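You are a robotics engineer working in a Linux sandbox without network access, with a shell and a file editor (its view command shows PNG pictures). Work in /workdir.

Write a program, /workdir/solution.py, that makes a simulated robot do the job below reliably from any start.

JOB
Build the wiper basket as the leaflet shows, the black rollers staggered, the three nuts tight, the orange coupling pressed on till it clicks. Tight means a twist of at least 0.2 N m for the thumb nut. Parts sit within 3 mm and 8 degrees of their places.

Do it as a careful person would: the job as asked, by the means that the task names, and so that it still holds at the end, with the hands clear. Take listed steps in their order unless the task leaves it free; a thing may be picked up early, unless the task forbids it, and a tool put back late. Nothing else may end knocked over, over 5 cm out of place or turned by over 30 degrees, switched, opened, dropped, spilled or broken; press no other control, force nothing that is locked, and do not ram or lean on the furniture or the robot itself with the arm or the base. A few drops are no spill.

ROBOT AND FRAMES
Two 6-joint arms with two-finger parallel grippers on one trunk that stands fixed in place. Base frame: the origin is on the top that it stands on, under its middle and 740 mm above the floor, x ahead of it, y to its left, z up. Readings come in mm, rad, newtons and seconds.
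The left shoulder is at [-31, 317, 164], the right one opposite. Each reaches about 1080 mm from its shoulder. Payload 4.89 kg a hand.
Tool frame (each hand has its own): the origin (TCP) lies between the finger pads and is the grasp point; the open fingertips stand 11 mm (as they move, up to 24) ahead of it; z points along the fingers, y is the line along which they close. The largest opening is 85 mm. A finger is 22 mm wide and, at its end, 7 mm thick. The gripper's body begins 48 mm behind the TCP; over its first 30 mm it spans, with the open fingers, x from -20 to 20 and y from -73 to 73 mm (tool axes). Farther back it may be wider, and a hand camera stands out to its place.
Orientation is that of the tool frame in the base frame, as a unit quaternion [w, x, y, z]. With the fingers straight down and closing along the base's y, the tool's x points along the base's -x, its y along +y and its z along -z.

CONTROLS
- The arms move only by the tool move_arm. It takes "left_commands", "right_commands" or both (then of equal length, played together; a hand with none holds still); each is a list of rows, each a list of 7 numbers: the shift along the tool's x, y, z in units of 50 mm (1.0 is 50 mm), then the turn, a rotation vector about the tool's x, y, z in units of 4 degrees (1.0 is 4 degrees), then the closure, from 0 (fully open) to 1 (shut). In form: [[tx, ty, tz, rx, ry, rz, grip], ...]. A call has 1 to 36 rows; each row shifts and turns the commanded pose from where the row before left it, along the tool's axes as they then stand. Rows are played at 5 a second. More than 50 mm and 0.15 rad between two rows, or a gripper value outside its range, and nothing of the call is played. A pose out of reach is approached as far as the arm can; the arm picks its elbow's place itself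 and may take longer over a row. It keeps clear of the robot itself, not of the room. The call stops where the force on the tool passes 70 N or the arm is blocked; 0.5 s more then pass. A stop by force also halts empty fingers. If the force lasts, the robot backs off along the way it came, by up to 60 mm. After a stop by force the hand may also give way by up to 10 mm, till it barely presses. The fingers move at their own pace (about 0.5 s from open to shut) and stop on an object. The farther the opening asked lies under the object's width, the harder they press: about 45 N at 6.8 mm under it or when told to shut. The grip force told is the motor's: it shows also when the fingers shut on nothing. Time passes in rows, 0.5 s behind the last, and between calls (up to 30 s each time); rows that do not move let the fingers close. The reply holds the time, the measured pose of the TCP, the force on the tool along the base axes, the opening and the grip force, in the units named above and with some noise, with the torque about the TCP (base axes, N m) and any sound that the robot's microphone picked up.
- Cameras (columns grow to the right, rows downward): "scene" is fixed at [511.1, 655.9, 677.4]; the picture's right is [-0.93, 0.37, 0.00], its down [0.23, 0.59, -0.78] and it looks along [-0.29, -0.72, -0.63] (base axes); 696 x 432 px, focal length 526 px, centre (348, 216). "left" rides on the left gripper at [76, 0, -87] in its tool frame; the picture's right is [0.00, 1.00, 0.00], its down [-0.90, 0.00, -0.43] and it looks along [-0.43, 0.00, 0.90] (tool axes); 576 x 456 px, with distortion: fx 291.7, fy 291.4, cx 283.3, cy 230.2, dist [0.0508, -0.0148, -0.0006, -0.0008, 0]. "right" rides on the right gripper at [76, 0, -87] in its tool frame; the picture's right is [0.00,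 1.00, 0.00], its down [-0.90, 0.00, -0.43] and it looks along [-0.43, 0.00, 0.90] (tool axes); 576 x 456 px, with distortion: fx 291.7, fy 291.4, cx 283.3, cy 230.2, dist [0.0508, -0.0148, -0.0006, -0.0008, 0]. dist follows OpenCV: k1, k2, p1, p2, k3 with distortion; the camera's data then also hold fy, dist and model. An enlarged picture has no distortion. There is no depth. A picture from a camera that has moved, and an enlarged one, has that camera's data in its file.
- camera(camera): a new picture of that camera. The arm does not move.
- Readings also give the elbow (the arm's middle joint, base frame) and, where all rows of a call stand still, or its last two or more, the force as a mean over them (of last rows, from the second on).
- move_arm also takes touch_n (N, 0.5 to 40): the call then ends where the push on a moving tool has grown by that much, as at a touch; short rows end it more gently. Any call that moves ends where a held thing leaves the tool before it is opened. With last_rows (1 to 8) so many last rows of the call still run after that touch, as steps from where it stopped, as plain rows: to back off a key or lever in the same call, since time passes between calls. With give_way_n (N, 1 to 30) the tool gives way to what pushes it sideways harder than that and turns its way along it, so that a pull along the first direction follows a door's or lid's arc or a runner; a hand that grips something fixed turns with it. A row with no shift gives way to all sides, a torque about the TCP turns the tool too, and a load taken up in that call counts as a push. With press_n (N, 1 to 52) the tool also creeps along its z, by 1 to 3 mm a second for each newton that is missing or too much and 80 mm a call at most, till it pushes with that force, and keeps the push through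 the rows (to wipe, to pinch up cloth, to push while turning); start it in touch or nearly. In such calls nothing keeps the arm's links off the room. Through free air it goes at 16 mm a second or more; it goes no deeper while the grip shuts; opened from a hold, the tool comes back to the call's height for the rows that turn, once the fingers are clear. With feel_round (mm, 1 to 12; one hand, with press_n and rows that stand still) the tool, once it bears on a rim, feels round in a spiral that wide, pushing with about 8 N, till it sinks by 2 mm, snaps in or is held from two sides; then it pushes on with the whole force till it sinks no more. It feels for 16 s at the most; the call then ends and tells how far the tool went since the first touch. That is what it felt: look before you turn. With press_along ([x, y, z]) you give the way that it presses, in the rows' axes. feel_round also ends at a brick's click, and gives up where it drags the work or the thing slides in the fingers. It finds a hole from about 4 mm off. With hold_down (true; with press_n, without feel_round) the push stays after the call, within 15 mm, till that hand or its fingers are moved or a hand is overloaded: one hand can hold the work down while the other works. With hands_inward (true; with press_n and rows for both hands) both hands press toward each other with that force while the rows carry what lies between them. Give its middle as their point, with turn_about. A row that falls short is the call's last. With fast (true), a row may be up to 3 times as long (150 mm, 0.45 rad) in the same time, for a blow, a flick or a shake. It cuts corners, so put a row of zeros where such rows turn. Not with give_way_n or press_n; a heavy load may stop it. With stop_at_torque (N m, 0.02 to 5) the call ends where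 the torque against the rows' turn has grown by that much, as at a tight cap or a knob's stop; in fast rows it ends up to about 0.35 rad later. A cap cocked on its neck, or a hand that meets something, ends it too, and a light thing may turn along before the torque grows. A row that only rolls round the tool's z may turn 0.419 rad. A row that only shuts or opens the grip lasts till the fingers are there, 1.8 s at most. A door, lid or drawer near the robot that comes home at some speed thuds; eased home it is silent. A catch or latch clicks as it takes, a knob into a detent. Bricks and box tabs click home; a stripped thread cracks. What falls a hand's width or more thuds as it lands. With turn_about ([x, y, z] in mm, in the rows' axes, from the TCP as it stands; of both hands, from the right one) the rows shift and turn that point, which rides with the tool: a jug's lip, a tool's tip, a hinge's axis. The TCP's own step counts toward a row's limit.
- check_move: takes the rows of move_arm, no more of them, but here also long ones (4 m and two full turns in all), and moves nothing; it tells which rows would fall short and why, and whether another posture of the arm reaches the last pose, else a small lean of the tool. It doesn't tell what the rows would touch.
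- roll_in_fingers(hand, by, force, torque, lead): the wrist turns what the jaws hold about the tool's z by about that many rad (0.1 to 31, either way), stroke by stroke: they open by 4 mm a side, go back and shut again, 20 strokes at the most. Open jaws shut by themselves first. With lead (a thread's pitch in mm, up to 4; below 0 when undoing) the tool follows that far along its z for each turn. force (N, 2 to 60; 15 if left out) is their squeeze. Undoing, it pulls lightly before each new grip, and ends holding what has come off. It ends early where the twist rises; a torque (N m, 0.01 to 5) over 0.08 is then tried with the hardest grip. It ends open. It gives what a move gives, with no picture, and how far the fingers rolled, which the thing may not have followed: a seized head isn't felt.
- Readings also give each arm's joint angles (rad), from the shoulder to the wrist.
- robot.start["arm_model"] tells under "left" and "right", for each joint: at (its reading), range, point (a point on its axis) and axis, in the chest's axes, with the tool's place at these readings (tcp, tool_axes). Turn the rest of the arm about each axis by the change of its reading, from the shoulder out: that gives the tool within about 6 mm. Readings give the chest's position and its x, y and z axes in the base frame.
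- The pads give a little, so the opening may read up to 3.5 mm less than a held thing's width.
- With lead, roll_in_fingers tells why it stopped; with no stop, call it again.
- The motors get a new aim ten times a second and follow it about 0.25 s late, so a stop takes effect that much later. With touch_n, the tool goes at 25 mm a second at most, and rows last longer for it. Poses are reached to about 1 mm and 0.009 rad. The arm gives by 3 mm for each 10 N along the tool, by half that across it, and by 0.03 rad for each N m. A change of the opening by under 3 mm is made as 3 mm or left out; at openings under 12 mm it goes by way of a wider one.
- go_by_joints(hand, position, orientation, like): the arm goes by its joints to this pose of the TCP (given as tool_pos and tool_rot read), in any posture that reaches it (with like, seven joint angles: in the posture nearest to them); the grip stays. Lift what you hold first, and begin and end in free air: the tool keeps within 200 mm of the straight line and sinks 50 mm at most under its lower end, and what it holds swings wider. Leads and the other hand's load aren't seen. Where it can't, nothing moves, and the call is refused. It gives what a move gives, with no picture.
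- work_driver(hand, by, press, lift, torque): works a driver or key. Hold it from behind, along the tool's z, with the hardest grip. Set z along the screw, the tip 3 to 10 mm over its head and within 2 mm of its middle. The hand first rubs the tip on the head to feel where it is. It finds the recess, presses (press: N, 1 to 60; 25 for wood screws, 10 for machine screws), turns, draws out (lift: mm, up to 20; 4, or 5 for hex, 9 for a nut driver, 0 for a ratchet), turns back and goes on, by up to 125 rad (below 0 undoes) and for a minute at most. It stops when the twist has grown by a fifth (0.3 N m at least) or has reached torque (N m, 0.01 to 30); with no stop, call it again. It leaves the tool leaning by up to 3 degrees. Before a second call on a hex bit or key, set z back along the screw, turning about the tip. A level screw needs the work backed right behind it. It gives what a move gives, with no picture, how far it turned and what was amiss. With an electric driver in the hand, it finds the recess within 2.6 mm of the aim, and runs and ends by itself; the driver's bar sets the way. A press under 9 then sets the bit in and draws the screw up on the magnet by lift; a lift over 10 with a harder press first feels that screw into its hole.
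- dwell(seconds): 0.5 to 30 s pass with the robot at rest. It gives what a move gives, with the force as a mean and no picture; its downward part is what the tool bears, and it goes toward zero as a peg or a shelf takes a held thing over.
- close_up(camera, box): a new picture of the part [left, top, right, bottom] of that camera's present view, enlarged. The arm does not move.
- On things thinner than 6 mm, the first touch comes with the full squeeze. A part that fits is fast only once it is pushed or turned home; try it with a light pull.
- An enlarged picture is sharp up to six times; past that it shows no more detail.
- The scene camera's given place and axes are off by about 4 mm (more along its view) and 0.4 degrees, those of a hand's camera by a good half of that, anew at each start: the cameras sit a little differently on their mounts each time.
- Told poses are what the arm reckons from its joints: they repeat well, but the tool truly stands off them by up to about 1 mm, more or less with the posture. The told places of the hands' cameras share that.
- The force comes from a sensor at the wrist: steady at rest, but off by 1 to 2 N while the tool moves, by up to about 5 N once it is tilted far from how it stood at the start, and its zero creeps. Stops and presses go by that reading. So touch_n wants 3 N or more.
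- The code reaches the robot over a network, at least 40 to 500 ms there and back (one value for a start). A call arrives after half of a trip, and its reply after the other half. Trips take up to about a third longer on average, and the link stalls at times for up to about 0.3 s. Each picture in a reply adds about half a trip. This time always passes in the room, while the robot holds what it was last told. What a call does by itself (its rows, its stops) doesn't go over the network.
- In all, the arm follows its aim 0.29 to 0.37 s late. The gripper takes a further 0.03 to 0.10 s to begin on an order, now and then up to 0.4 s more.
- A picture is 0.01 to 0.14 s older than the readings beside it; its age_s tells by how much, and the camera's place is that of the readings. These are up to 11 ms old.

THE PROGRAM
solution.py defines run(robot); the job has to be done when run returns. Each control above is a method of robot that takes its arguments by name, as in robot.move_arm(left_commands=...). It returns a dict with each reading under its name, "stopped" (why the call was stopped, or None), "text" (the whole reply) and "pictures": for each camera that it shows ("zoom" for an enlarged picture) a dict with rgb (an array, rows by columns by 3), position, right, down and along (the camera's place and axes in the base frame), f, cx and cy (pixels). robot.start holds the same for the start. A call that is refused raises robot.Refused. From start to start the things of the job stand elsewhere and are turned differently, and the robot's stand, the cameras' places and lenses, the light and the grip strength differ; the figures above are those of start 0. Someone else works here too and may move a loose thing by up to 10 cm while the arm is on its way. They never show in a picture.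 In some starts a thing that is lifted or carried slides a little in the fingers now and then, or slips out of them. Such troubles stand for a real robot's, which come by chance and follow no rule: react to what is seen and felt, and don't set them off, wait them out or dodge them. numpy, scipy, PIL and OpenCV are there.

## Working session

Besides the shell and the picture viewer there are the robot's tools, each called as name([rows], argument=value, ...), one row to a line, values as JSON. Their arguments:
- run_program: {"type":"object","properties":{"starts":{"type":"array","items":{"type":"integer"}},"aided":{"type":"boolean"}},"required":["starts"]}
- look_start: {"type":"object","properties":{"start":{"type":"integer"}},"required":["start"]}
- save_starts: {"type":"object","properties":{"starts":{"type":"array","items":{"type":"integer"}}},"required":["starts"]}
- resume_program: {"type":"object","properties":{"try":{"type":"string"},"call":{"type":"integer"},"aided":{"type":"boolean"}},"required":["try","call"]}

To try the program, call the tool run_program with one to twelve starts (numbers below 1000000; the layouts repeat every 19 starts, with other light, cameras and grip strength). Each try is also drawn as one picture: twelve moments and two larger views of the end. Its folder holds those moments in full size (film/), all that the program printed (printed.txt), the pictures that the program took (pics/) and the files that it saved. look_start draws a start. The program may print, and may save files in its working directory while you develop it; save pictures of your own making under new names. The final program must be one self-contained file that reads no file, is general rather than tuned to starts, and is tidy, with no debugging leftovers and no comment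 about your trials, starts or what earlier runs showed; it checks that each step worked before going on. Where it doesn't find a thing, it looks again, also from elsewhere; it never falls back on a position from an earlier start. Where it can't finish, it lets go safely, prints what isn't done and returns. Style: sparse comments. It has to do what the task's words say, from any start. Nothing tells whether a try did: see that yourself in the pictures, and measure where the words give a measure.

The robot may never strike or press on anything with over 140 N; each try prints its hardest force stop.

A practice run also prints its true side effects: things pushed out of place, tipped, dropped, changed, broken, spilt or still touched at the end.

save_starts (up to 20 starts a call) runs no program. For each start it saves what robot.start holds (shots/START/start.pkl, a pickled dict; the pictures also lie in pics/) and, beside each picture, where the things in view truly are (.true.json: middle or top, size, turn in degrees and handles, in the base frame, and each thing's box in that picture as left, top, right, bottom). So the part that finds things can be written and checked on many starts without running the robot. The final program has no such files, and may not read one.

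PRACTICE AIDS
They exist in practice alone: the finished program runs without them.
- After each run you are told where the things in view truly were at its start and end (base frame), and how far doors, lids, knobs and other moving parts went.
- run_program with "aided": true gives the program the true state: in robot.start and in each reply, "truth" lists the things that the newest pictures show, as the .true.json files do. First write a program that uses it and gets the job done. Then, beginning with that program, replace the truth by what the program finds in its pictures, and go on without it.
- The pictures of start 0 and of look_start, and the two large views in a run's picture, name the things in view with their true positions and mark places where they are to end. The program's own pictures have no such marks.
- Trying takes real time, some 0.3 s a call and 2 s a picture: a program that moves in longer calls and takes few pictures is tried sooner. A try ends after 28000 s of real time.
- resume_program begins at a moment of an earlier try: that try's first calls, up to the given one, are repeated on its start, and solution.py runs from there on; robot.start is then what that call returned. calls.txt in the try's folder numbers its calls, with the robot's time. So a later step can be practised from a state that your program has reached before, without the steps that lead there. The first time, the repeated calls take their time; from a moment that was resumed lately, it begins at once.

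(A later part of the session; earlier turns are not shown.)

run_program(starts=[2], aided=true)

```text
start 2: the program ran to its end; ended at 5 s after 12 calls; force stops 0; side effects: none; picture: runs/003_start2/film.png
truly, at the start (base frame, mm): wiper frame middle [208.0, 20.0, 73.0], turned -108.0 degrees; long roller middle [314.0, 300.0, 23.0], turned -93.0 degrees; long roller middle [295.0, 171.0, 23.0], turned -68.0 degrees; long roller middle [216.0, 171.0, 23.0], turned -79.0 degrees; short roller middle [39.0, 268.0, 13.0], turned -110.0 degrees; long roller middle [15.0, 161.0, 23.0], turned -102.0 degrees; long roller middle [152.0, 179.0, 23.0], turned -104.0 degrees; short roller middle [96.0, 53.0, 13.0], turned -85.0 degrees; top plate middle [212.0, -176.0, 20.0], turned -86.0 degrees; thumb nut middle [100.0, -44.0, 8.0], turned -106.0 degrees; thumb nut middle [125.0, -174.0, 8.0], turned -80.0 degrees; thumb nut middle [66.0, -288.0, 8.0], turned -125.0 degrees; drive coupling middle [237.0, -309.0, 16.0], turned -114.0 degrees; leaflet middle [452.0, 27.0, 133.0], turned -90.0 degrees
truly, at the end (base frame, mm): wiper frame middle [208.0, 20.0, 73.0], turned -108.0 degrees; long roller middle [314.0, 300.0, 23.0], turned -93.0 degrees; long roller middle [295.0, 171.0, 23.0], turned -68.0 degrees; long roller middle [216.0, 171.0, 23.0], turned -79.0 degrees; short roller middle [39.0, 268.0, 13.0], turned -110.0 degrees; long roller middle [15.0, 161.0, 23.0], turned -102.0 degrees; long roller middle [152.0, 179.0, 23.0], turned -104.0 degrees; short roller middle [96.0, 53.0, 13.0], turned -85.0 degrees; top plate middle [212.0, -176.0, 20.0], turned -86.0 degrees; thumb nut middle [100.0, -44.0, 8.0], turned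 -106.0 degrees; thumb nut middle [125.0, -174.0, 8.0], turned -80.0 degrees; thumb nut middle [66.0, -288.0, 8.0], turned -125.0 degrees; drive coupling middle [237.0, -309.0, 16.0], turned -114.0 degrees; leaflet middle [452.0, 27.0, 133.0], turned -90.0 degrees
f': 3437.7, 'cx': -435.8, 'cy': 931.9, 'age_s': 0.103, 'rgb': (432, 696, 3)}
7.20 times; it has an f, cx and cy of its own
{'position': array([ -95.3,    8.3, 1047.2]), 'right': array([ 0.1775, -0.9841,  0.    ]), 'down': array([-0.9183, -0.1656, -0.3597]), 'along': array([ 0.354 ,  0.0638, -0.9331]), 'f': 4010.6, 'cx': 549.6, 'cy': 835.2, 'age_s': 0.065, 'rgb': (432, 696, 3)}
7.20 times; it has an f, cx and cy of its own
{'position': array([ -95.3,    8.3, 1047.2]), 'right': array([ 0.1775, -0.9841,  0.    ]), 'down': array([-0.9183, -0.1656, -0.3597]), 'along': array([ 0.354 ,  0.0638, -0.9331]), 'f': 4010.6, 'cx': 45.6, 'cy': 763.2, 'age_s': 0.091, 'rgb': (432, 696, 3)}
6.65 times; it has an f, cx and cy of its own
{'position': array([ -95.3,    8.3, 1047.2]), 'right': array([ 0.1775, -0.9841,  0.    ]), 'down': array([-0.9183, -0.1656, -0.3597]), 'along': array([ 0.354 ,  0.0638, -0.9331]), 'f': 3702.1, 'cx': -413.0, 'cy': 638.0, 'age_s': 0.12, 'rgb': (432, 696, 3)}
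7.20 times; it has an f, cx and cy of its own
{'position': array([ -95.3,    8.3, 1047.2]), 'right': array([ 0.1775, -0.9841,  0.    ]), 'down': array([-0.9183, -0.1656, -0.3597]), 'along': array([ 0.354 ,  0.0638, -0.9331]), 'f': 4010.6, 'cx': 585.6, 'cy': 547.2, 'age_s': 0.079, 'rgb': (432, 696, 3)}
7.20 times; it has an f, cx and cy of its own
{'position': array([ -95.3,    8.3, 1047.2]), 'right': array([ 0.1775, -0.9841,  0.    ]), 'down': array([-0.9183, -0.1656, -0.3597]), 'along': array([ 0.354 ,  0.0638, -0.9331]), 'f': 4010.6, 'cx': 81.6, 'cy': 475.2, 'age_s': 0.058, 'rgb': (432, 696, 3)}
7.20 times; it has an f, cx and cy of its own
{'position': array([ -95.3,    8.3, 1047.2]), 'right': array([ 0.1775, -0.9841,  0.    ]), 'down': array([-0.9183, -0.1656, -0.3597]), 'along': array([ 0.354 ,  0.0638, -0.9331]), 'f': 4010.6, 'cx': -404.4, 'cy': 403.2, 'age_s': 0.103, 'rgb': (432, 696, 3)}
5.08 times; it has an f, cx and cy of its own
{'position': array([ -95.3,    8.3, 1047.2]), 'right': array([ 0.1775, -0.9841,  0.    ]), 'down': array([-0.9183, -0.1656, -0.3597]), 'along': array([ 0.354 ,  0.0638, -0.9331]), 'f': 2831.0, 'cx': 210.8, 'cy': 5.1, 'age_s': 0.072, 'rgb': (432, 696, 3)}
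4.97 times; it has an f, cx and cy of its own
{'position': array([ -95.3,    8.3, 1047.2]), 'right': array([ 0.1775, -0.9841,  0.    ]), 'down': array([-0.9183, -0.1656, -0.3597]), 'along': array([ 0.354 ,  0.0638, -0.9331]), 'f': 2769.2, 'cx': -407.7, 'cy': -114.6, 'age_s': 0.108, 'rgb': (432, 696, 3)}
```

```bash
cd /workdir; ls -R runs/003_start2; head -c 1500 runs/003_start2/printed.txt; cat runs/003_start2/calls.txt; python3 -c "
from PIL import Image; import glob, numpy as np
f=sorted(glob.glob('runs/003_start2/pics/*zoom*.png'))
print(f)
I=[np.array(Image.open(x).convert('RGB')) for x in f]
for k in range(3):
    J=I[4*k:4*k+4]
    Image.fromarray(np.vstack([np.hstack(J[:2]),np.hstack(J[2:])])).save(f'view/l{k}.png')
"
```

```text
runs/003_start2:
calls.txt
film
film.png
pics
printed.txt
solution.py

runs/003_start2/film:
00_0s.png
01_0s.png
02_0s.png
03_0s.png
04_0s.png
05_0s.png
06_5s.png
07_5s.png
08_5s.png
09_5s.png
10_5s.png
11_5s.png

runs/003_start2/pics:
000_left.json
000_left.png
000_right.json
000_right.png
000_scene.json
000_scene.png
001_zoom.json
001_zoom.png
002_zoom.json
002_zoom.png
003_zoom.json
003_zoom.png
004_zoom.json
004_zoom.png
005_zoom.json
005_zoom.png
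006_zoom.json
006_zoom.png
007_zoom.json
007_zoom.png
008_zoom.json
008_zoom.png
009_zoom.json
009_zoom.png
010_zoom.json
010_zoom.png
011_zoom.json
011_zoom.png
012_zoom.json
012_zoom.png
['Refused', 'start']
2.34 times; it has an f, cx and cy of its own
{'position': array([ -95.3,    8.3, 1047.2]), 'right': array([ 0.1775, -0.9841,  0.    ]), 'down': array([-0.9183, -0.1656, -0.3597]), 'along': array([ 0.354 ,  0.0638, -0.9331]), 'f': 1300.7, 'cx': 226.6, 'cy': 422.7, 'age_s': 0.086, 'rgb': (432, 696, 3)}
7.20 times; it has an f, cx and cy of its own
{'position': array([ -95.3,    8.3, 1047.2]), 'right': array([ 0.1775, -0.9841,  0.    ]), 'down': array([-0.9183, -0.1656, -0.3597]), 'along': array([ 0.354 ,  0.0638, -0.9331]), 'f': 4010.6, 'cx': 549.6, 'cy': 1195.2, 'age_s': 0.115, 'rgb': (432, 696, 3)}
6.17 times; it has an f, cx and cy of its own
{'position': array([ -95.3,    8.3, 1047.2]), 'right': array([ 0.1775, -0.9841,  0.    ]), 'down': array([-0.9183, -0.1656, -0.3597]), 'along': array([ 0.354 ,  0.0638, -0.9331]), 'f': 3437.7, 'cx': 73.4, 'cy': 993.6, 'age_s': 0.057, 'rgb': (432, 696, 3)}
6.17 times; it has an f, cx and cy of its own
{'position': array([ -95.3,    8.3, 1047.2]), 'right': array([ 0.1775, -0.9841,  0.    ]), 'down': array([-0.9183, -0.1656, -0.3597]), 'along': array([ 0.354 ,  0.0638, -0.9331]), 'f': 3437.7, 'cx': -435.8, 'cy': 931.9, 'age_s': 0.103, 'rgb': (432, 696, 3)}
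7.20 times; it has an f, cx and cy of its own
{'position': array([ -95.3,    8.3, 1047.2]), 'right': array([ 0.1775, -0.9841,  0.    ]), 'down': array([-0.9183, -0.1656, -0.3597]), 'along': array([ 0.354 ,  0.0638, -0.9331]), 'f': 4010.6, 'cx': 549.6, 'cy': 835.2, '1 0.2 s close_up
2 0.6 s close_up
3 1.0 s close_up
4 1.4 s close_up
5 1.8 s close_up
6 2.2 s close_up
7 2.6 s close_up
8 3.0 s close_up
9 3.3 s close_up
10 3.7 s close_up
11 4.1 s close_up
12 4.5 s close_up
['runs/003_start2/pics/001_zoom.png', 'runs/003_start2/pics/002_zoom.png', 'runs/003_start2/pics/003_zoom.png', 'runs/003_start2/pics/004_zoom.png', 'runs/003_start2/pics/005_zoom.png', 'runs/003_start2/pics/006_zoom.png', 'runs/003_start2/pics/007_zoom.png', 'runs/003_start2/pics/008_zoom.png', 'runs/003_start2/pics/009_zoom.png', 'runs/003_start2/pics/010_zoom.png', 'runs/003_start2/pics/011_zoom.png', 'runs/003_start2/pics/012_zoom.png']
```

View /workdir/view/l0.png

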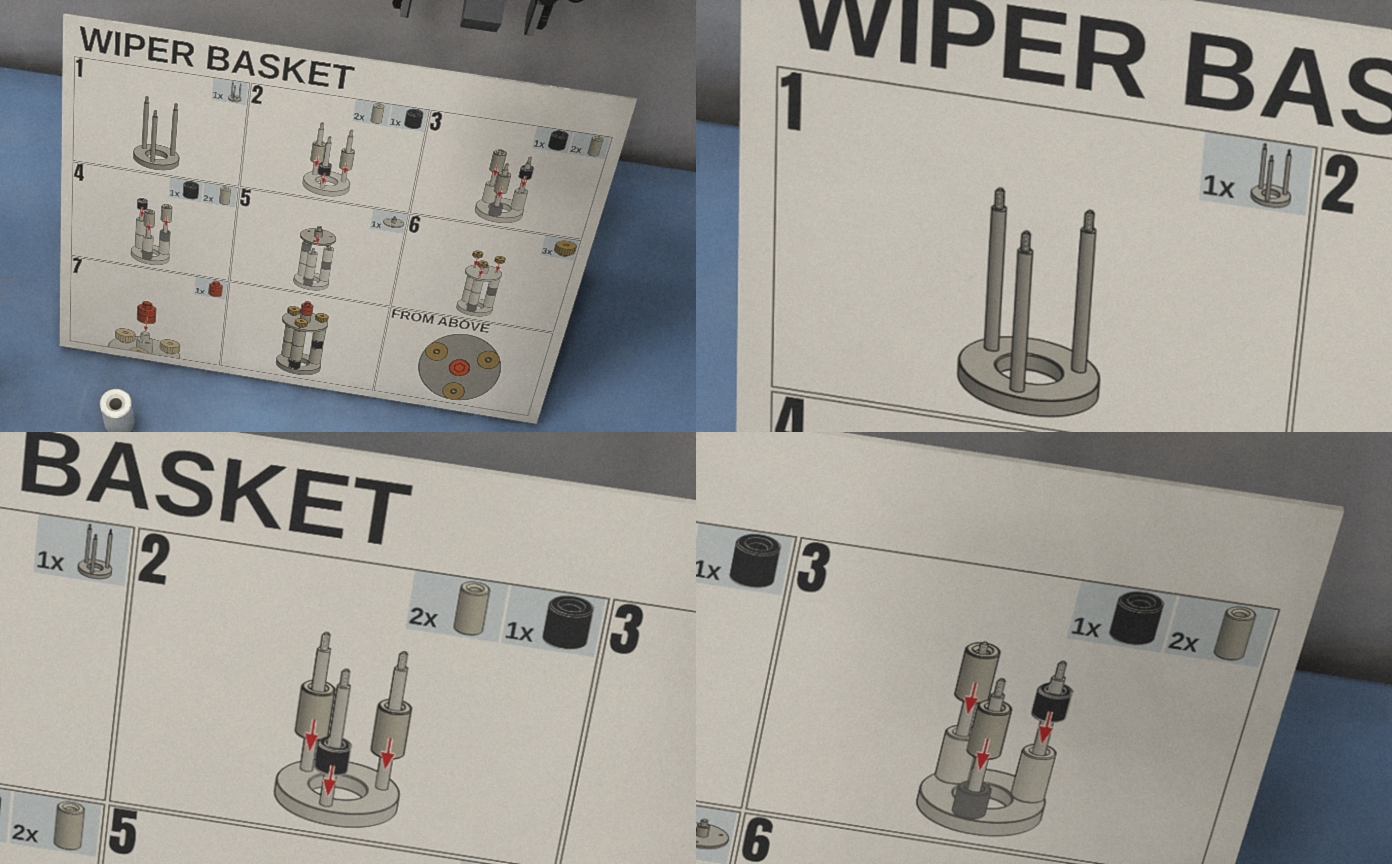

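View /workdir/view/l1.png

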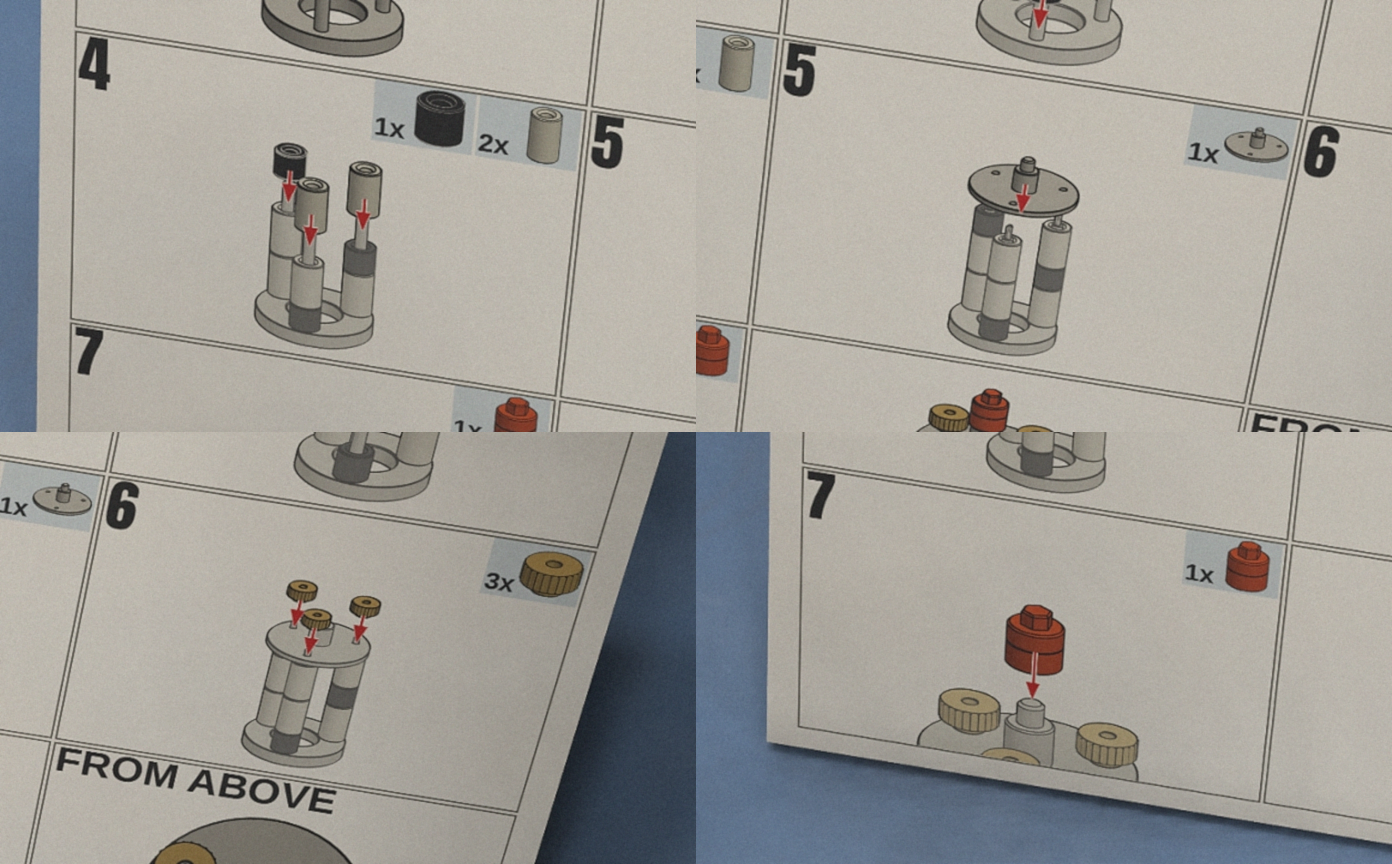

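View /workdir/view/l2.png

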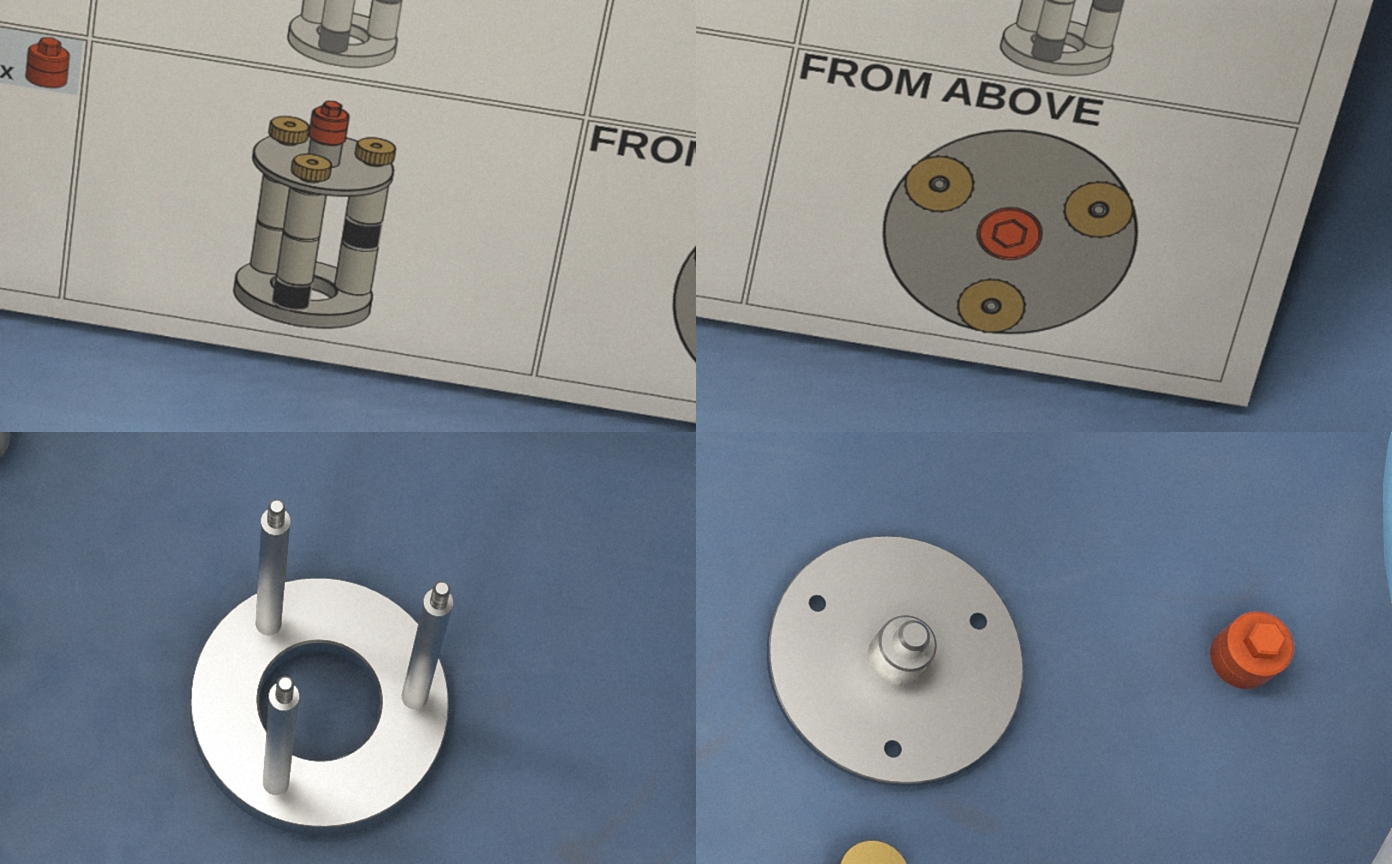

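View /workdir/runs/003_start2/film.png

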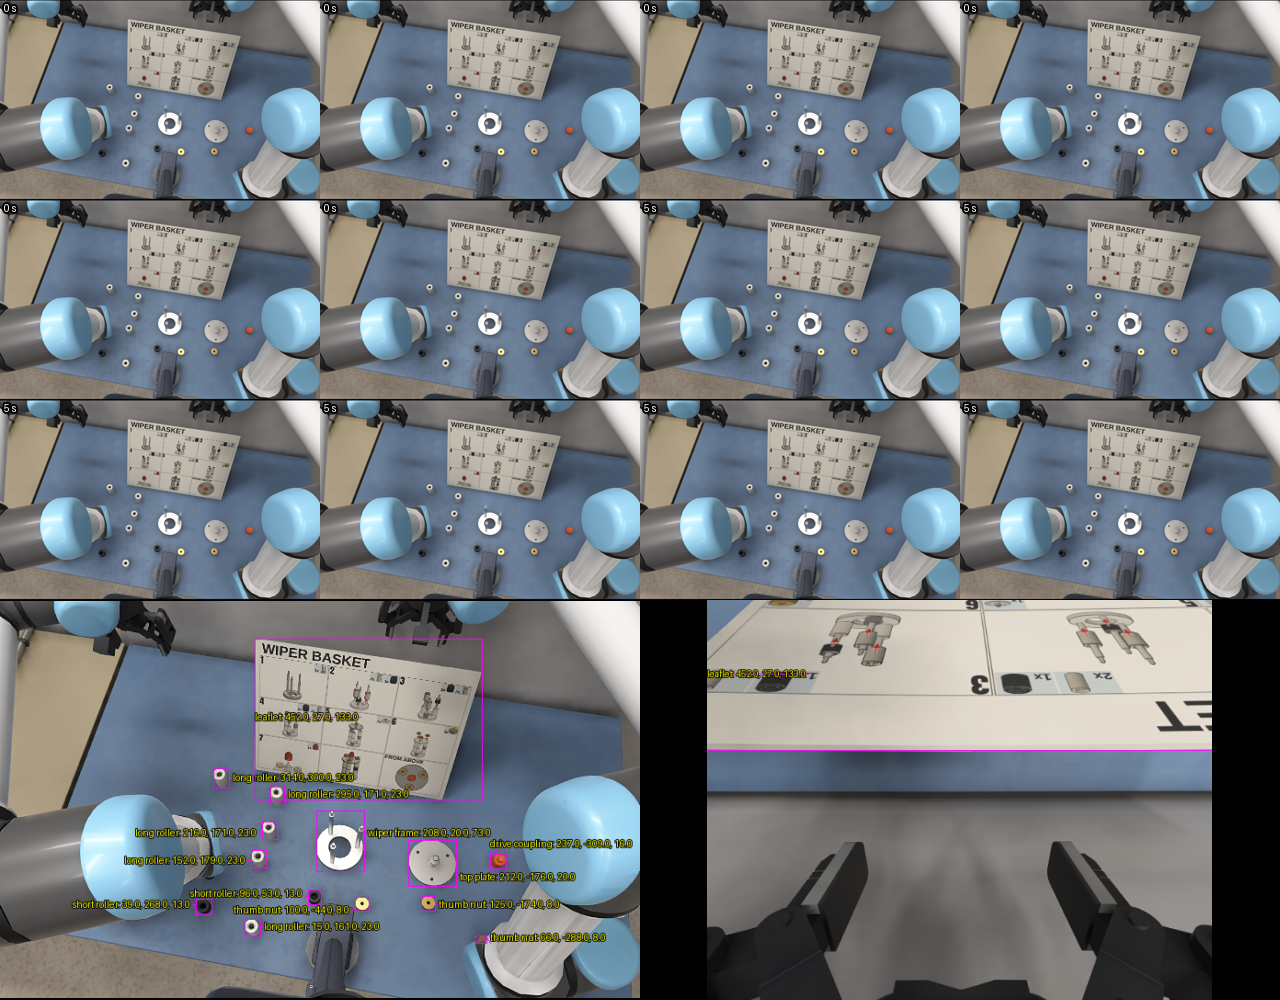

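```bash
cd /workdir; cat > kin.py <<'E'
import numpy as np
from scipy.spatial.transform import Rotation as Rot

def quat_to_mat(q):
    return Rot.from_quat([q[1], q[2], q[3], q[0]]).as_matrix()

def mat_to_quat(R):
    x, y, z, w = Rot.from_matrix(R).as_quat()
    return [float(w), float(x), float(y), float(z)]

def down(yaw, tilt=0.0):
    """tool x (camera side) points to azimuth yaw; tilt>0 leans the wrist toward the camera side"""
    c, s = np.cos(yaw), np.sin(yaw)
    R = np.array([[c, s, 0], [s, -c, 0], [0, 0, -1.0]])
    return R @ Rot.from_rotvec([0, -tilt, 0]).as_matrix()

def rows_to(p0, R0, p1, R1, grip, step=40., turn=0.14):
    rv = Rot.from_matrix(R0.T @ R1).as_rotvec()
    n = int(max(1, np.ceil(np.linalg.norm(p1 - p0) / step), np.ceil(np.linalg.norm(rv) / turn)))
    rows = []
    for i in range(n):
        R = R0 @ Rot.from_rotvec(rv * i / n).as_matrix()
        rows.append([*map(float, R.T @ (p1 - p0) / n / 50), *map(float, np.degrees(rv) / n / 4), grip])
    return rows

def pose(r, h):
    return np.array(r[h + '_tool_pos']), quat_to_mat(r[h + '_tool_rot'])
E
cat > exp.py <<'E'
import time
def run(robot):
    r=robot.start
    def show(tag,r,t):
        print('##',tag,round(time.time()-t,2),{k:list(v.keys()) if k=='pictures' else '' for k,v in r.items() if k=='pictures'},[k for k in r if not k.startswith(('left','right'))]); print(r['text'])
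    p,R=pose(r,'left')
    t=time.time(); r=robot.move_arm(left_commands=rows_to(p,R,np.array([300,250,330.]),down(np.pi),0)); show('move',r,t)
    p,R=pose(r,'left')
    for tgt in ([150,293,30],[96,53,20],[15,161,30],[39,268,20],[152,179,30],[66,-288,20]):
        tgt=np.array(tgt,float)
        for yaw in (np.pi,0.01):
            rows=rows_to(p,R,np.r_[tgt[:2],300],down(yaw),0,1e4,1e4)+rows_to(np.r_[tgt[:2],300],down(yaw),tgt,down(yaw),0,1e4,1e4)
            t=time.time(); c=robot.check_move(left_commands=rows); print(tgt,yaw); show('check',c,t)
    t=time.time(); r=robot.go_by_joints(hand='left',position=[250,150,300],orientation=mat_to_quat(down(np.pi/2))); show('gbj',r,t)
    t=time.time(); r=robot.camera(camera='left'); show('cam',r,t)
    t=time.time(); r=robot.dwell(seconds=0.5); show('dwell',r,t)
E
cat kin.py exp.py > solution.py
```

```text
(no output)
```

run_program(starts=[2])

```text
start 2: the program ran to its end; ended at 10 s after 16 calls; force stops 0; side effects: none; picture: runs/004_start2/film.png
truly, at the start (base frame, mm): wiper frame middle [208.0, 20.0, 73.0], turned -108.0 degrees; long roller middle [314.0, 300.0, 23.0], turned -93.0 degrees; long roller middle [295.0, 171.0, 23.0], turned -68.0 degrees; long roller middle [216.0, 171.0, 23.0], turned -79.0 degrees; short roller middle [39.0, 268.0, 13.0], turned -110.0 degrees; long roller middle [15.0, 161.0, 23.0], turned -102.0 degrees; long roller middle [152.0, 179.0, 23.0], turned -104.0 degrees; short roller middle [96.0, 53.0, 13.0], turned -85.0 degrees; top plate middle [212.0, -176.0, 20.0], turned -86.0 degrees; thumb nut middle [100.0, -44.0, 8.0], turned -106.0 degrees; thumb nut middle [125.0, -174.0, 8.0], turned -80.0 degrees; thumb nut middle [66.0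, -288.0, 8.0], turned -125.0 degrees; drive coupling middle [237.0, -309.0, 16.0], turned -114.0 degrees; leaflet middle [452.0, 27.0, 133.0], turned -90.0 degrees
truly, at the end (base frame, mm): wiper frame middle [208.0, 20.0, 73.0], turned -108.0 degrees; short roller middle [108.0, 277.0, 13.0], turned -71.0 degrees; long roller middle [314.0, 300.0, 23.0], turned -93.0 degrees; long roller middle [295.0, 171.0, 23.0], turned -68.0 degrees; long roller middle [216.0, 171.0, 23.0], turned -79.0 degrees; short roller middle [39.0, 268.0, 13.0], turned -110.0 degrees; long roller middle [204.0, 328.0, 23.0], turned -72.0 degrees; long roller middle [15.0, 161.0, 23.0], turned -102.0 degrees; long roller middle [152.0, 179.0, 23.0], turned -104.0 degrees; short roller middle [96.0, 53.0, 13.0], turned -85.0 degrees; top plate middle [212.0, -176.0, 20.0], turned -86.0 degrees; thumb nut middle [100.0, -44.0, 8.0], turned -106.0 degrees; thumb nut middle [125.0, -174.0, 8.0], turned -80.0 degrees; thumb nut middle [66.0, -288.0, 8.0], turned -125.0 degrees; drive coupling middle [237.0, -309.0, 16.0], turned -114.0 degrees; leaflet middle [452.0, 27.0, 133.0], turned -90.0 degrees
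y row is in reach', 'pictures']
every row is in reach
[152. 179.  30.] 0.01
## check 0.44 {'pictures': []} ['stopped', 'text', 'every row is in reach', 'pictures']
every row is in reach
[  66. -288.   20.] 3.141592653589793
## check 0.9 {'pictures': []} ['stopped', 'text', 'pictures']
left hand would fall short: row 1, 2 (row 1: the arm would meet the other arm; short by 188.0 mm and 0.0 rad; no clear posture reaches the last pose from here)
[  66. -288.   20.] 0.01
## check 1.66 {'pictures': []} ['stopped', 'text', 'pictures']
left hand would fall short: row 1, 2 (row 1: the arm would meet the other arm; short by 189.0 mm and 0.995 rad; no clear posture reaches the last pose from here)
## gbj 2.5 {'pictures': []} ['stopped', 'text', 'clock', 'chest position', 'chest axes', 'pictures']
clock: 7.8
left_tool_pos: [250.1, 150.1, 299.8]
left_tool_rot: [-0.001, 0.707, 0.707, -0.001]
left_contact_force: [0.6, 0.4, 0.4]
left_wrist_torque: [-0.07, 0.09, 0.0]
left_finger_gap: 85.2
left_gripper_force: 0.0
left_joint angles: [0.538, -0.463, 0.0, 2.039, 1.573, 1.569, -1.033]
left_elbow: [-107.1, 510.9, 543.9]
right_tool_pos: [558.3, -56.2, 273.2]
right_tool_rot: [0.0, 0.0, 1.0, 0.0]
right_contact_force: [-0.3, 0.0, -0.1]
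right_wrist_torque: [0.0, -0.03, -0.01]
right_finger_gap: 85.2
right_gripper_force: 0.0
right_joint angles: [0.412, 0.272, 0.0, 1.447, 1.719, 1.571, 0.412]
right_elbow: [162.0, -368.0, 572.9]
chest position: [-0.1, -0.1, 164.1]
chest axes: [[1.0, 0.0, 0.0], [0.0, 1.0, 0.0], [0.0, 0.0, 1.0]]
## cam 1.48 {'pictures': ['left']} ['stopped', 'text', 'taken', 'pictures']
taken
## dwell 1.19 {'pictures': []} ['stopped', 'text', 'clock', 'chest position', 'chest axes', 'pictures']
clock: 9.6
left_tool_pos: [250.1, 150.2, 299.8]
left_tool_rot: [-0.001, 0.707, 0.708, -0.001]
left_contact_force: [0.5, 0.5, 0.3]
left_mean force: [0.55, 0.44, 0.42]
left_wrist_torque: [-0.08, 0.08, 0.0]
left_finger_gap: 85.2
left_gripper_force: 0.1
left_joint angles: [0.538, -0.463, 0.0, 2.039, 1.573, 1.569, -1.031]
left_elbow: [-107.1, 510.9, 543.9]
right_tool_pos: [558.3, -56.2, 273.2]
right_tool_rot: [0.0, 0.0, 1.0, 0.0]
right_contact_force: [0.2, 0.0, -0.1]
right_mean force: [0.01, 0.0, -0.07]
right_wrist_torque: [0.0, 0.02, 0.0]
right_finger_gap: 85.2
right_gripper_force: 0.1
right_joint angles: [0.412, 0.272, 0.0, 1.447, 1.719, 1.571, 0.412]
right_elbow: [162.0, -368.0, 572.9]
chest position: [-0.1, -0.1, 164.1]
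chest axes: [[1.0, 0.0, 0.0], [0.0, 1.0, 0.0], [0.0, 0.0, 1.0]]
```

```bash
cd /workdir; grep -v "^left_\|^right_\|^chest\|^## check" runs/004_start2/printed.txt | cut -c1-400; grep -A8 "## move" runs/004_start2/printed.txt; cat runs/004_start2/calls.txt | head -3; ls runs/004_start2/pics
```

```text
## move 2.04 {'pictures': []} ['stopped', 'text', 'clock', 'chest position', 'chest axes', 'pictures']
clock: 2.0
left joints allow a turn about the tool's z of: [3.142, -2.793]
[150. 293.  30.] 3.141592653589793
left hand would fall short: row 2 (row 2: the arm would meet the robot's body; short by 187.0 mm and 0.0 rad; no clear posture reaches the last pose from here; it does with the tool turned by [0.367, 0.367, 0.0] rad about the base axes)
[150. 293.  30.] 0.01
left hand would fall short: row 1, 2 (row 1: joint 6 at its end (1 is at the shoulder); short by 6.0 mm and 0.105 rad; no clear posture reaches the last pose from here; it does with the tool turned by [0.262, 0.0, 0.0] rad about the base axes)
[96. 53. 20.] 3.141592653589793
every row is in reach
[96. 53. 20.] 0.01
every row is in reach
[ 15. 161.  30.] 3.141592653589793
every row is in reach
[ 15. 161.  30.] 0.01
every row is in reach
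[ 39. 268.  20.] 3.141592653589793
left hand would fall short: row 2 (row 2: the arm would meet the robot's body; short by 225.0 mm and 0.0 rad; no clear posture reaches the last pose from here; it does with the tool turned by [0.524, 0.0, 0.0] rad about the base axes)
[ 39. 268.  20.] 0.01
left hand would fall short: row 2 (row 2: the arm would meet the robot's body; short by 225.0 mm and 0.0 rad; no clear posture reaches the last pose from here; it does with the tool turned by [0.524, 0.0, 0.0] rad about the base axes)
[152. 179.  30.] 3.141592653589793
every row is in reach
[152. 179.  30.] 0.01
every row is in reach
[  66. -288.   20.] 3.141592653589793
left hand would fall short: row 1, 2 (row 1: the arm would meet the other arm; short by 188.0 mm and 0.0 rad; no clear posture reaches the last pose from here)
[  66. -288.   20.] 0.01
left hand would fall short: row 1, 2 (row 1: the arm would meet the other arm; short by 189.0 mm and 0.995 rad; no clear posture reaches the last pose from here)
## gbj 2.5 {'pictures': []} ['stopped', 'text', 'clock', 'chest position', 'chest axes', 'pictures']
clock: 7.8
## cam 1.48 {'pictures': ['left']} ['stopped', 'text', 'taken', 'pictures']
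taken
## dwell 1.19 {'pictures': []} ['stopped', 'text', 'clock', 'chest position', 'chest axes', 'pictures']
clock: 9.6
## move 2.04 {'pictures': []} ['stopped', 'text', 'clock', 'chest position', 'chest axes', 'pictures']
clock: 2.0
left_tool_pos: [299.5, 249.5, 330.2]
left_tool_rot: [0.001, 0.002, 1.0, 0.003]
left_contact_force: [0.5, 0.3, -0.3]
left_wrist_torque: [-0.07, 0.09, -0.01]
left_finger_gap: 85.2
left_gripper_force: 0.1
left_joint angles: [0.148, -0.564, 0.0, 2.009, 1.445, 1.576, 0.145]
1 2.0 s move_arm
2 2.3 s check_move
3 2.6 s check_move
000_left.json
000_left.png
000_right.json
000_right.png
000_scene.json
000_scene.png
016_left.json
016_left.png
```

View /workdir/runs/004_start2/pics/016_left.png

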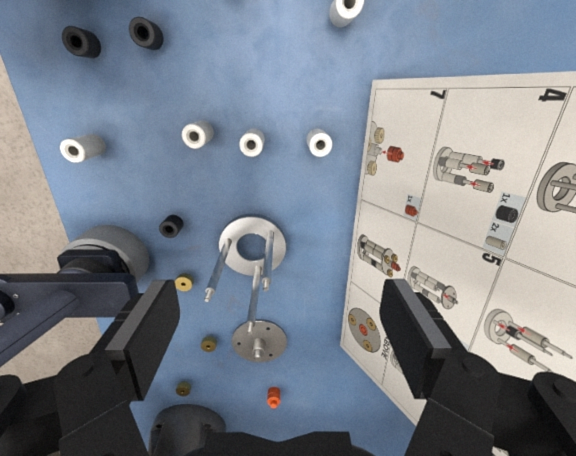

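```bash
cd /workdir
cat > mast.py <<'E'
import pickle,numpy as np,cv2
from PIL import Image
def proj(p,P):
    d=np.asarray(P,float)-p['position']; z=d@p['along']
    return np.stack([p['cx']+p['f']*(d@p['right'])/z,p['cy']+p['f']*(d@p['down'])/z],-1)
ims=[]
for s in (0,13,17,18,14,3):
    p=pickle.load(open(f'shots/{s}/start.pkl','rb'))['pictures']['scene']
    c=proj(p,[0,0,80]); k=4
    M=np.array([[k,0,232-k*c[0]],[0,k,232-k*c[1]]])
    im=cv2.warpAffine(p['rgb'],M,(464,432),flags=cv2.INTER_CUBIC)
    def pt(P,col):
        u=M@np.r_[proj(p,P),1]; cv2.circle(im,(int(u[0]),int(u[1])),2,col,-1)
    for z in range(0,400,20): pt([0,0,z],(255,0,0))
    for a in np.arange(0,6.28,.2): pt([50*np.cos(a),50*np.sin(a),0],(0,255,0))
    ims.append(im)
Image.fromarray(np.vstack([np.hstack(ims[:3]),np.hstack(ims[3:])])).save('view/mast.png')
E
python3 mast.py
```

```text
(no output)
```

View /workdir/view/mast.png

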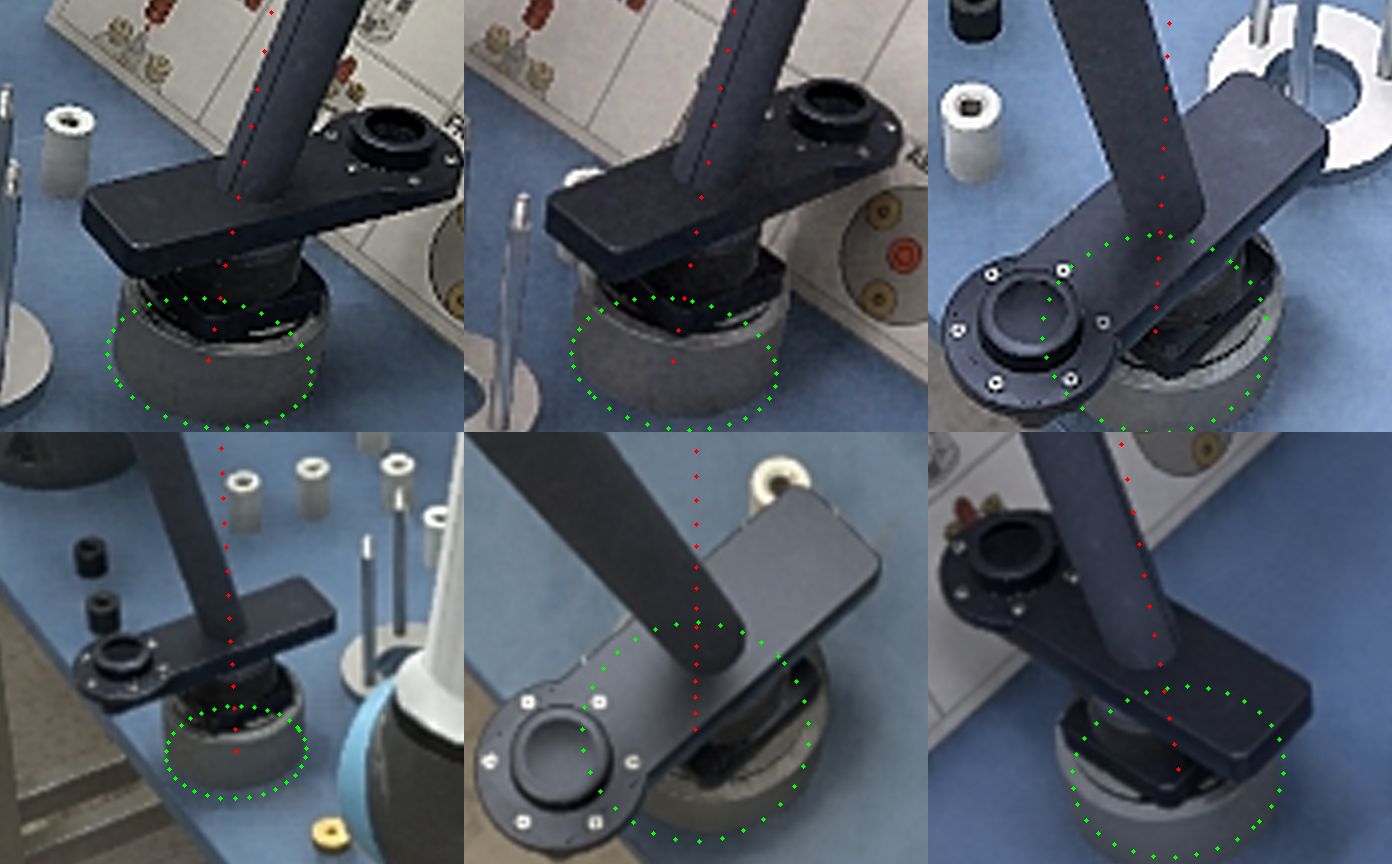

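```bash
cd /workdir; cat > mast2.py <<'E'
import pickle,numpy as np,cv2
from PIL import Image
def proj(p,P):
    d=np.asarray(P,float)-p['position']; z=d@p['along']
    return np.stack([p['cx']+p['f']*(d@p['right'])/z,p['cy']+p['f']*(d@p['down'])/z],-1)
C={s:pickle.load(open(f'shots/{s}/start.pkl','rb'))['pictures']['scene'] for s in range(19)}
def ray(p,u): 
    d=p['along']+p['right']*(u[0]-p['cx'])/p['f']+p['down']*(u[1]-p['cy'])/p['f']; return d/np.linalg.norm(d)
def tri(obs):
    A=np.zeros((3,3));b=np.zeros(3)
    for s,u in obs:
        p=C[s]; u=(np.array(u)-232)/4+proj(p,[0,0,80]); d=ray(p,u); M=np.eye(3)-np.outer(d,d); A+=M;b+=M@p['position']
    return np.linalg.solve(A,b).round()
print(tri([(0,(128,248)),(17,(317,72)),(14,(333,53)),(3,(384,258))]))
print(tri([(0,(85,195)),(17,(400,128)),(14,(418,128)),(3,(322,323))]))
print(tri([(0,(393,125)),(17,(102,312)),(14,(96,322)),(3,(80,108))]))
def onplane(s,u,y=0):
    p=C[s]; d=ray(p,u); return (p['position']+d*(y-p['position'][1])/d[1]).round()
# pole centre line on y=0
for s,u in [(18,(315,238)),(18,(272,118)),(18,(228,5)),(15,(330,322)),(15,(222,160)),(15,(205,115)),(15,(230,90)),(0,(480,178)),(0,(543,15)),(13,(484,165)),(13,(530,5))]: print(s,onplane(s,u))
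E
python3 mast2.py
```

```text
[ 74.  20. 104.]
[ 75. -25. 104.]
[-79.  -4. 118.]
18 [ 22.   0. 113.]
18 [-76.   0. 503.]
18 [-151.    0.  770.]
15 [ -3.   0. 138.]
15 [-155.    0.  796.]
15 [-161.    0.  876.]
15 [-124.    0.  893.]
0 [-17.   0. 114.]
0 [-77.   0. 405.]
13 [-35.   0. 140.]
13 [-69.   0. 420.]
```

```bash
cd /workdir; cat > ortho.py <<'E'
import pickle,numpy as np,cv2
from PIL import Image
from mast2 import proj,C
xs=np.arange(750,-500,-5.); ys=np.arange(800,-800,-5.)
X,Y=np.meshgrid(xs,ys,indexing='ij'); P=np.stack([X,Y,0*X],-1)
ims=[]
for s in [0,3,4,10,11,13,1,2,6,7,9,12,16,17,18,14]:
    p=C[s]; u=proj(p,P).astype(np.float32)
    im=cv2.remap(p['rgb'],u[...,0],u[...,1],cv2.INTER_LINEAR)
    for x in (-300,0,300,600): im[int((750-x)/5),::3]=(255,0,0)
    for y in (-420,0,420): im[::3,int((800-y)/5)]=(255,0,0)
    cv2.putText(im,str(s),(5,25),0,.8,(255,255,0),2); ims.append(im)
Image.fromarray(np.vstack([np.hstack(ims[i:i+4]) for i in range(0,16,4)])).save('view/ortho.png')
E
python3 ortho.py >/dev/null
```

```text
(no output)
```

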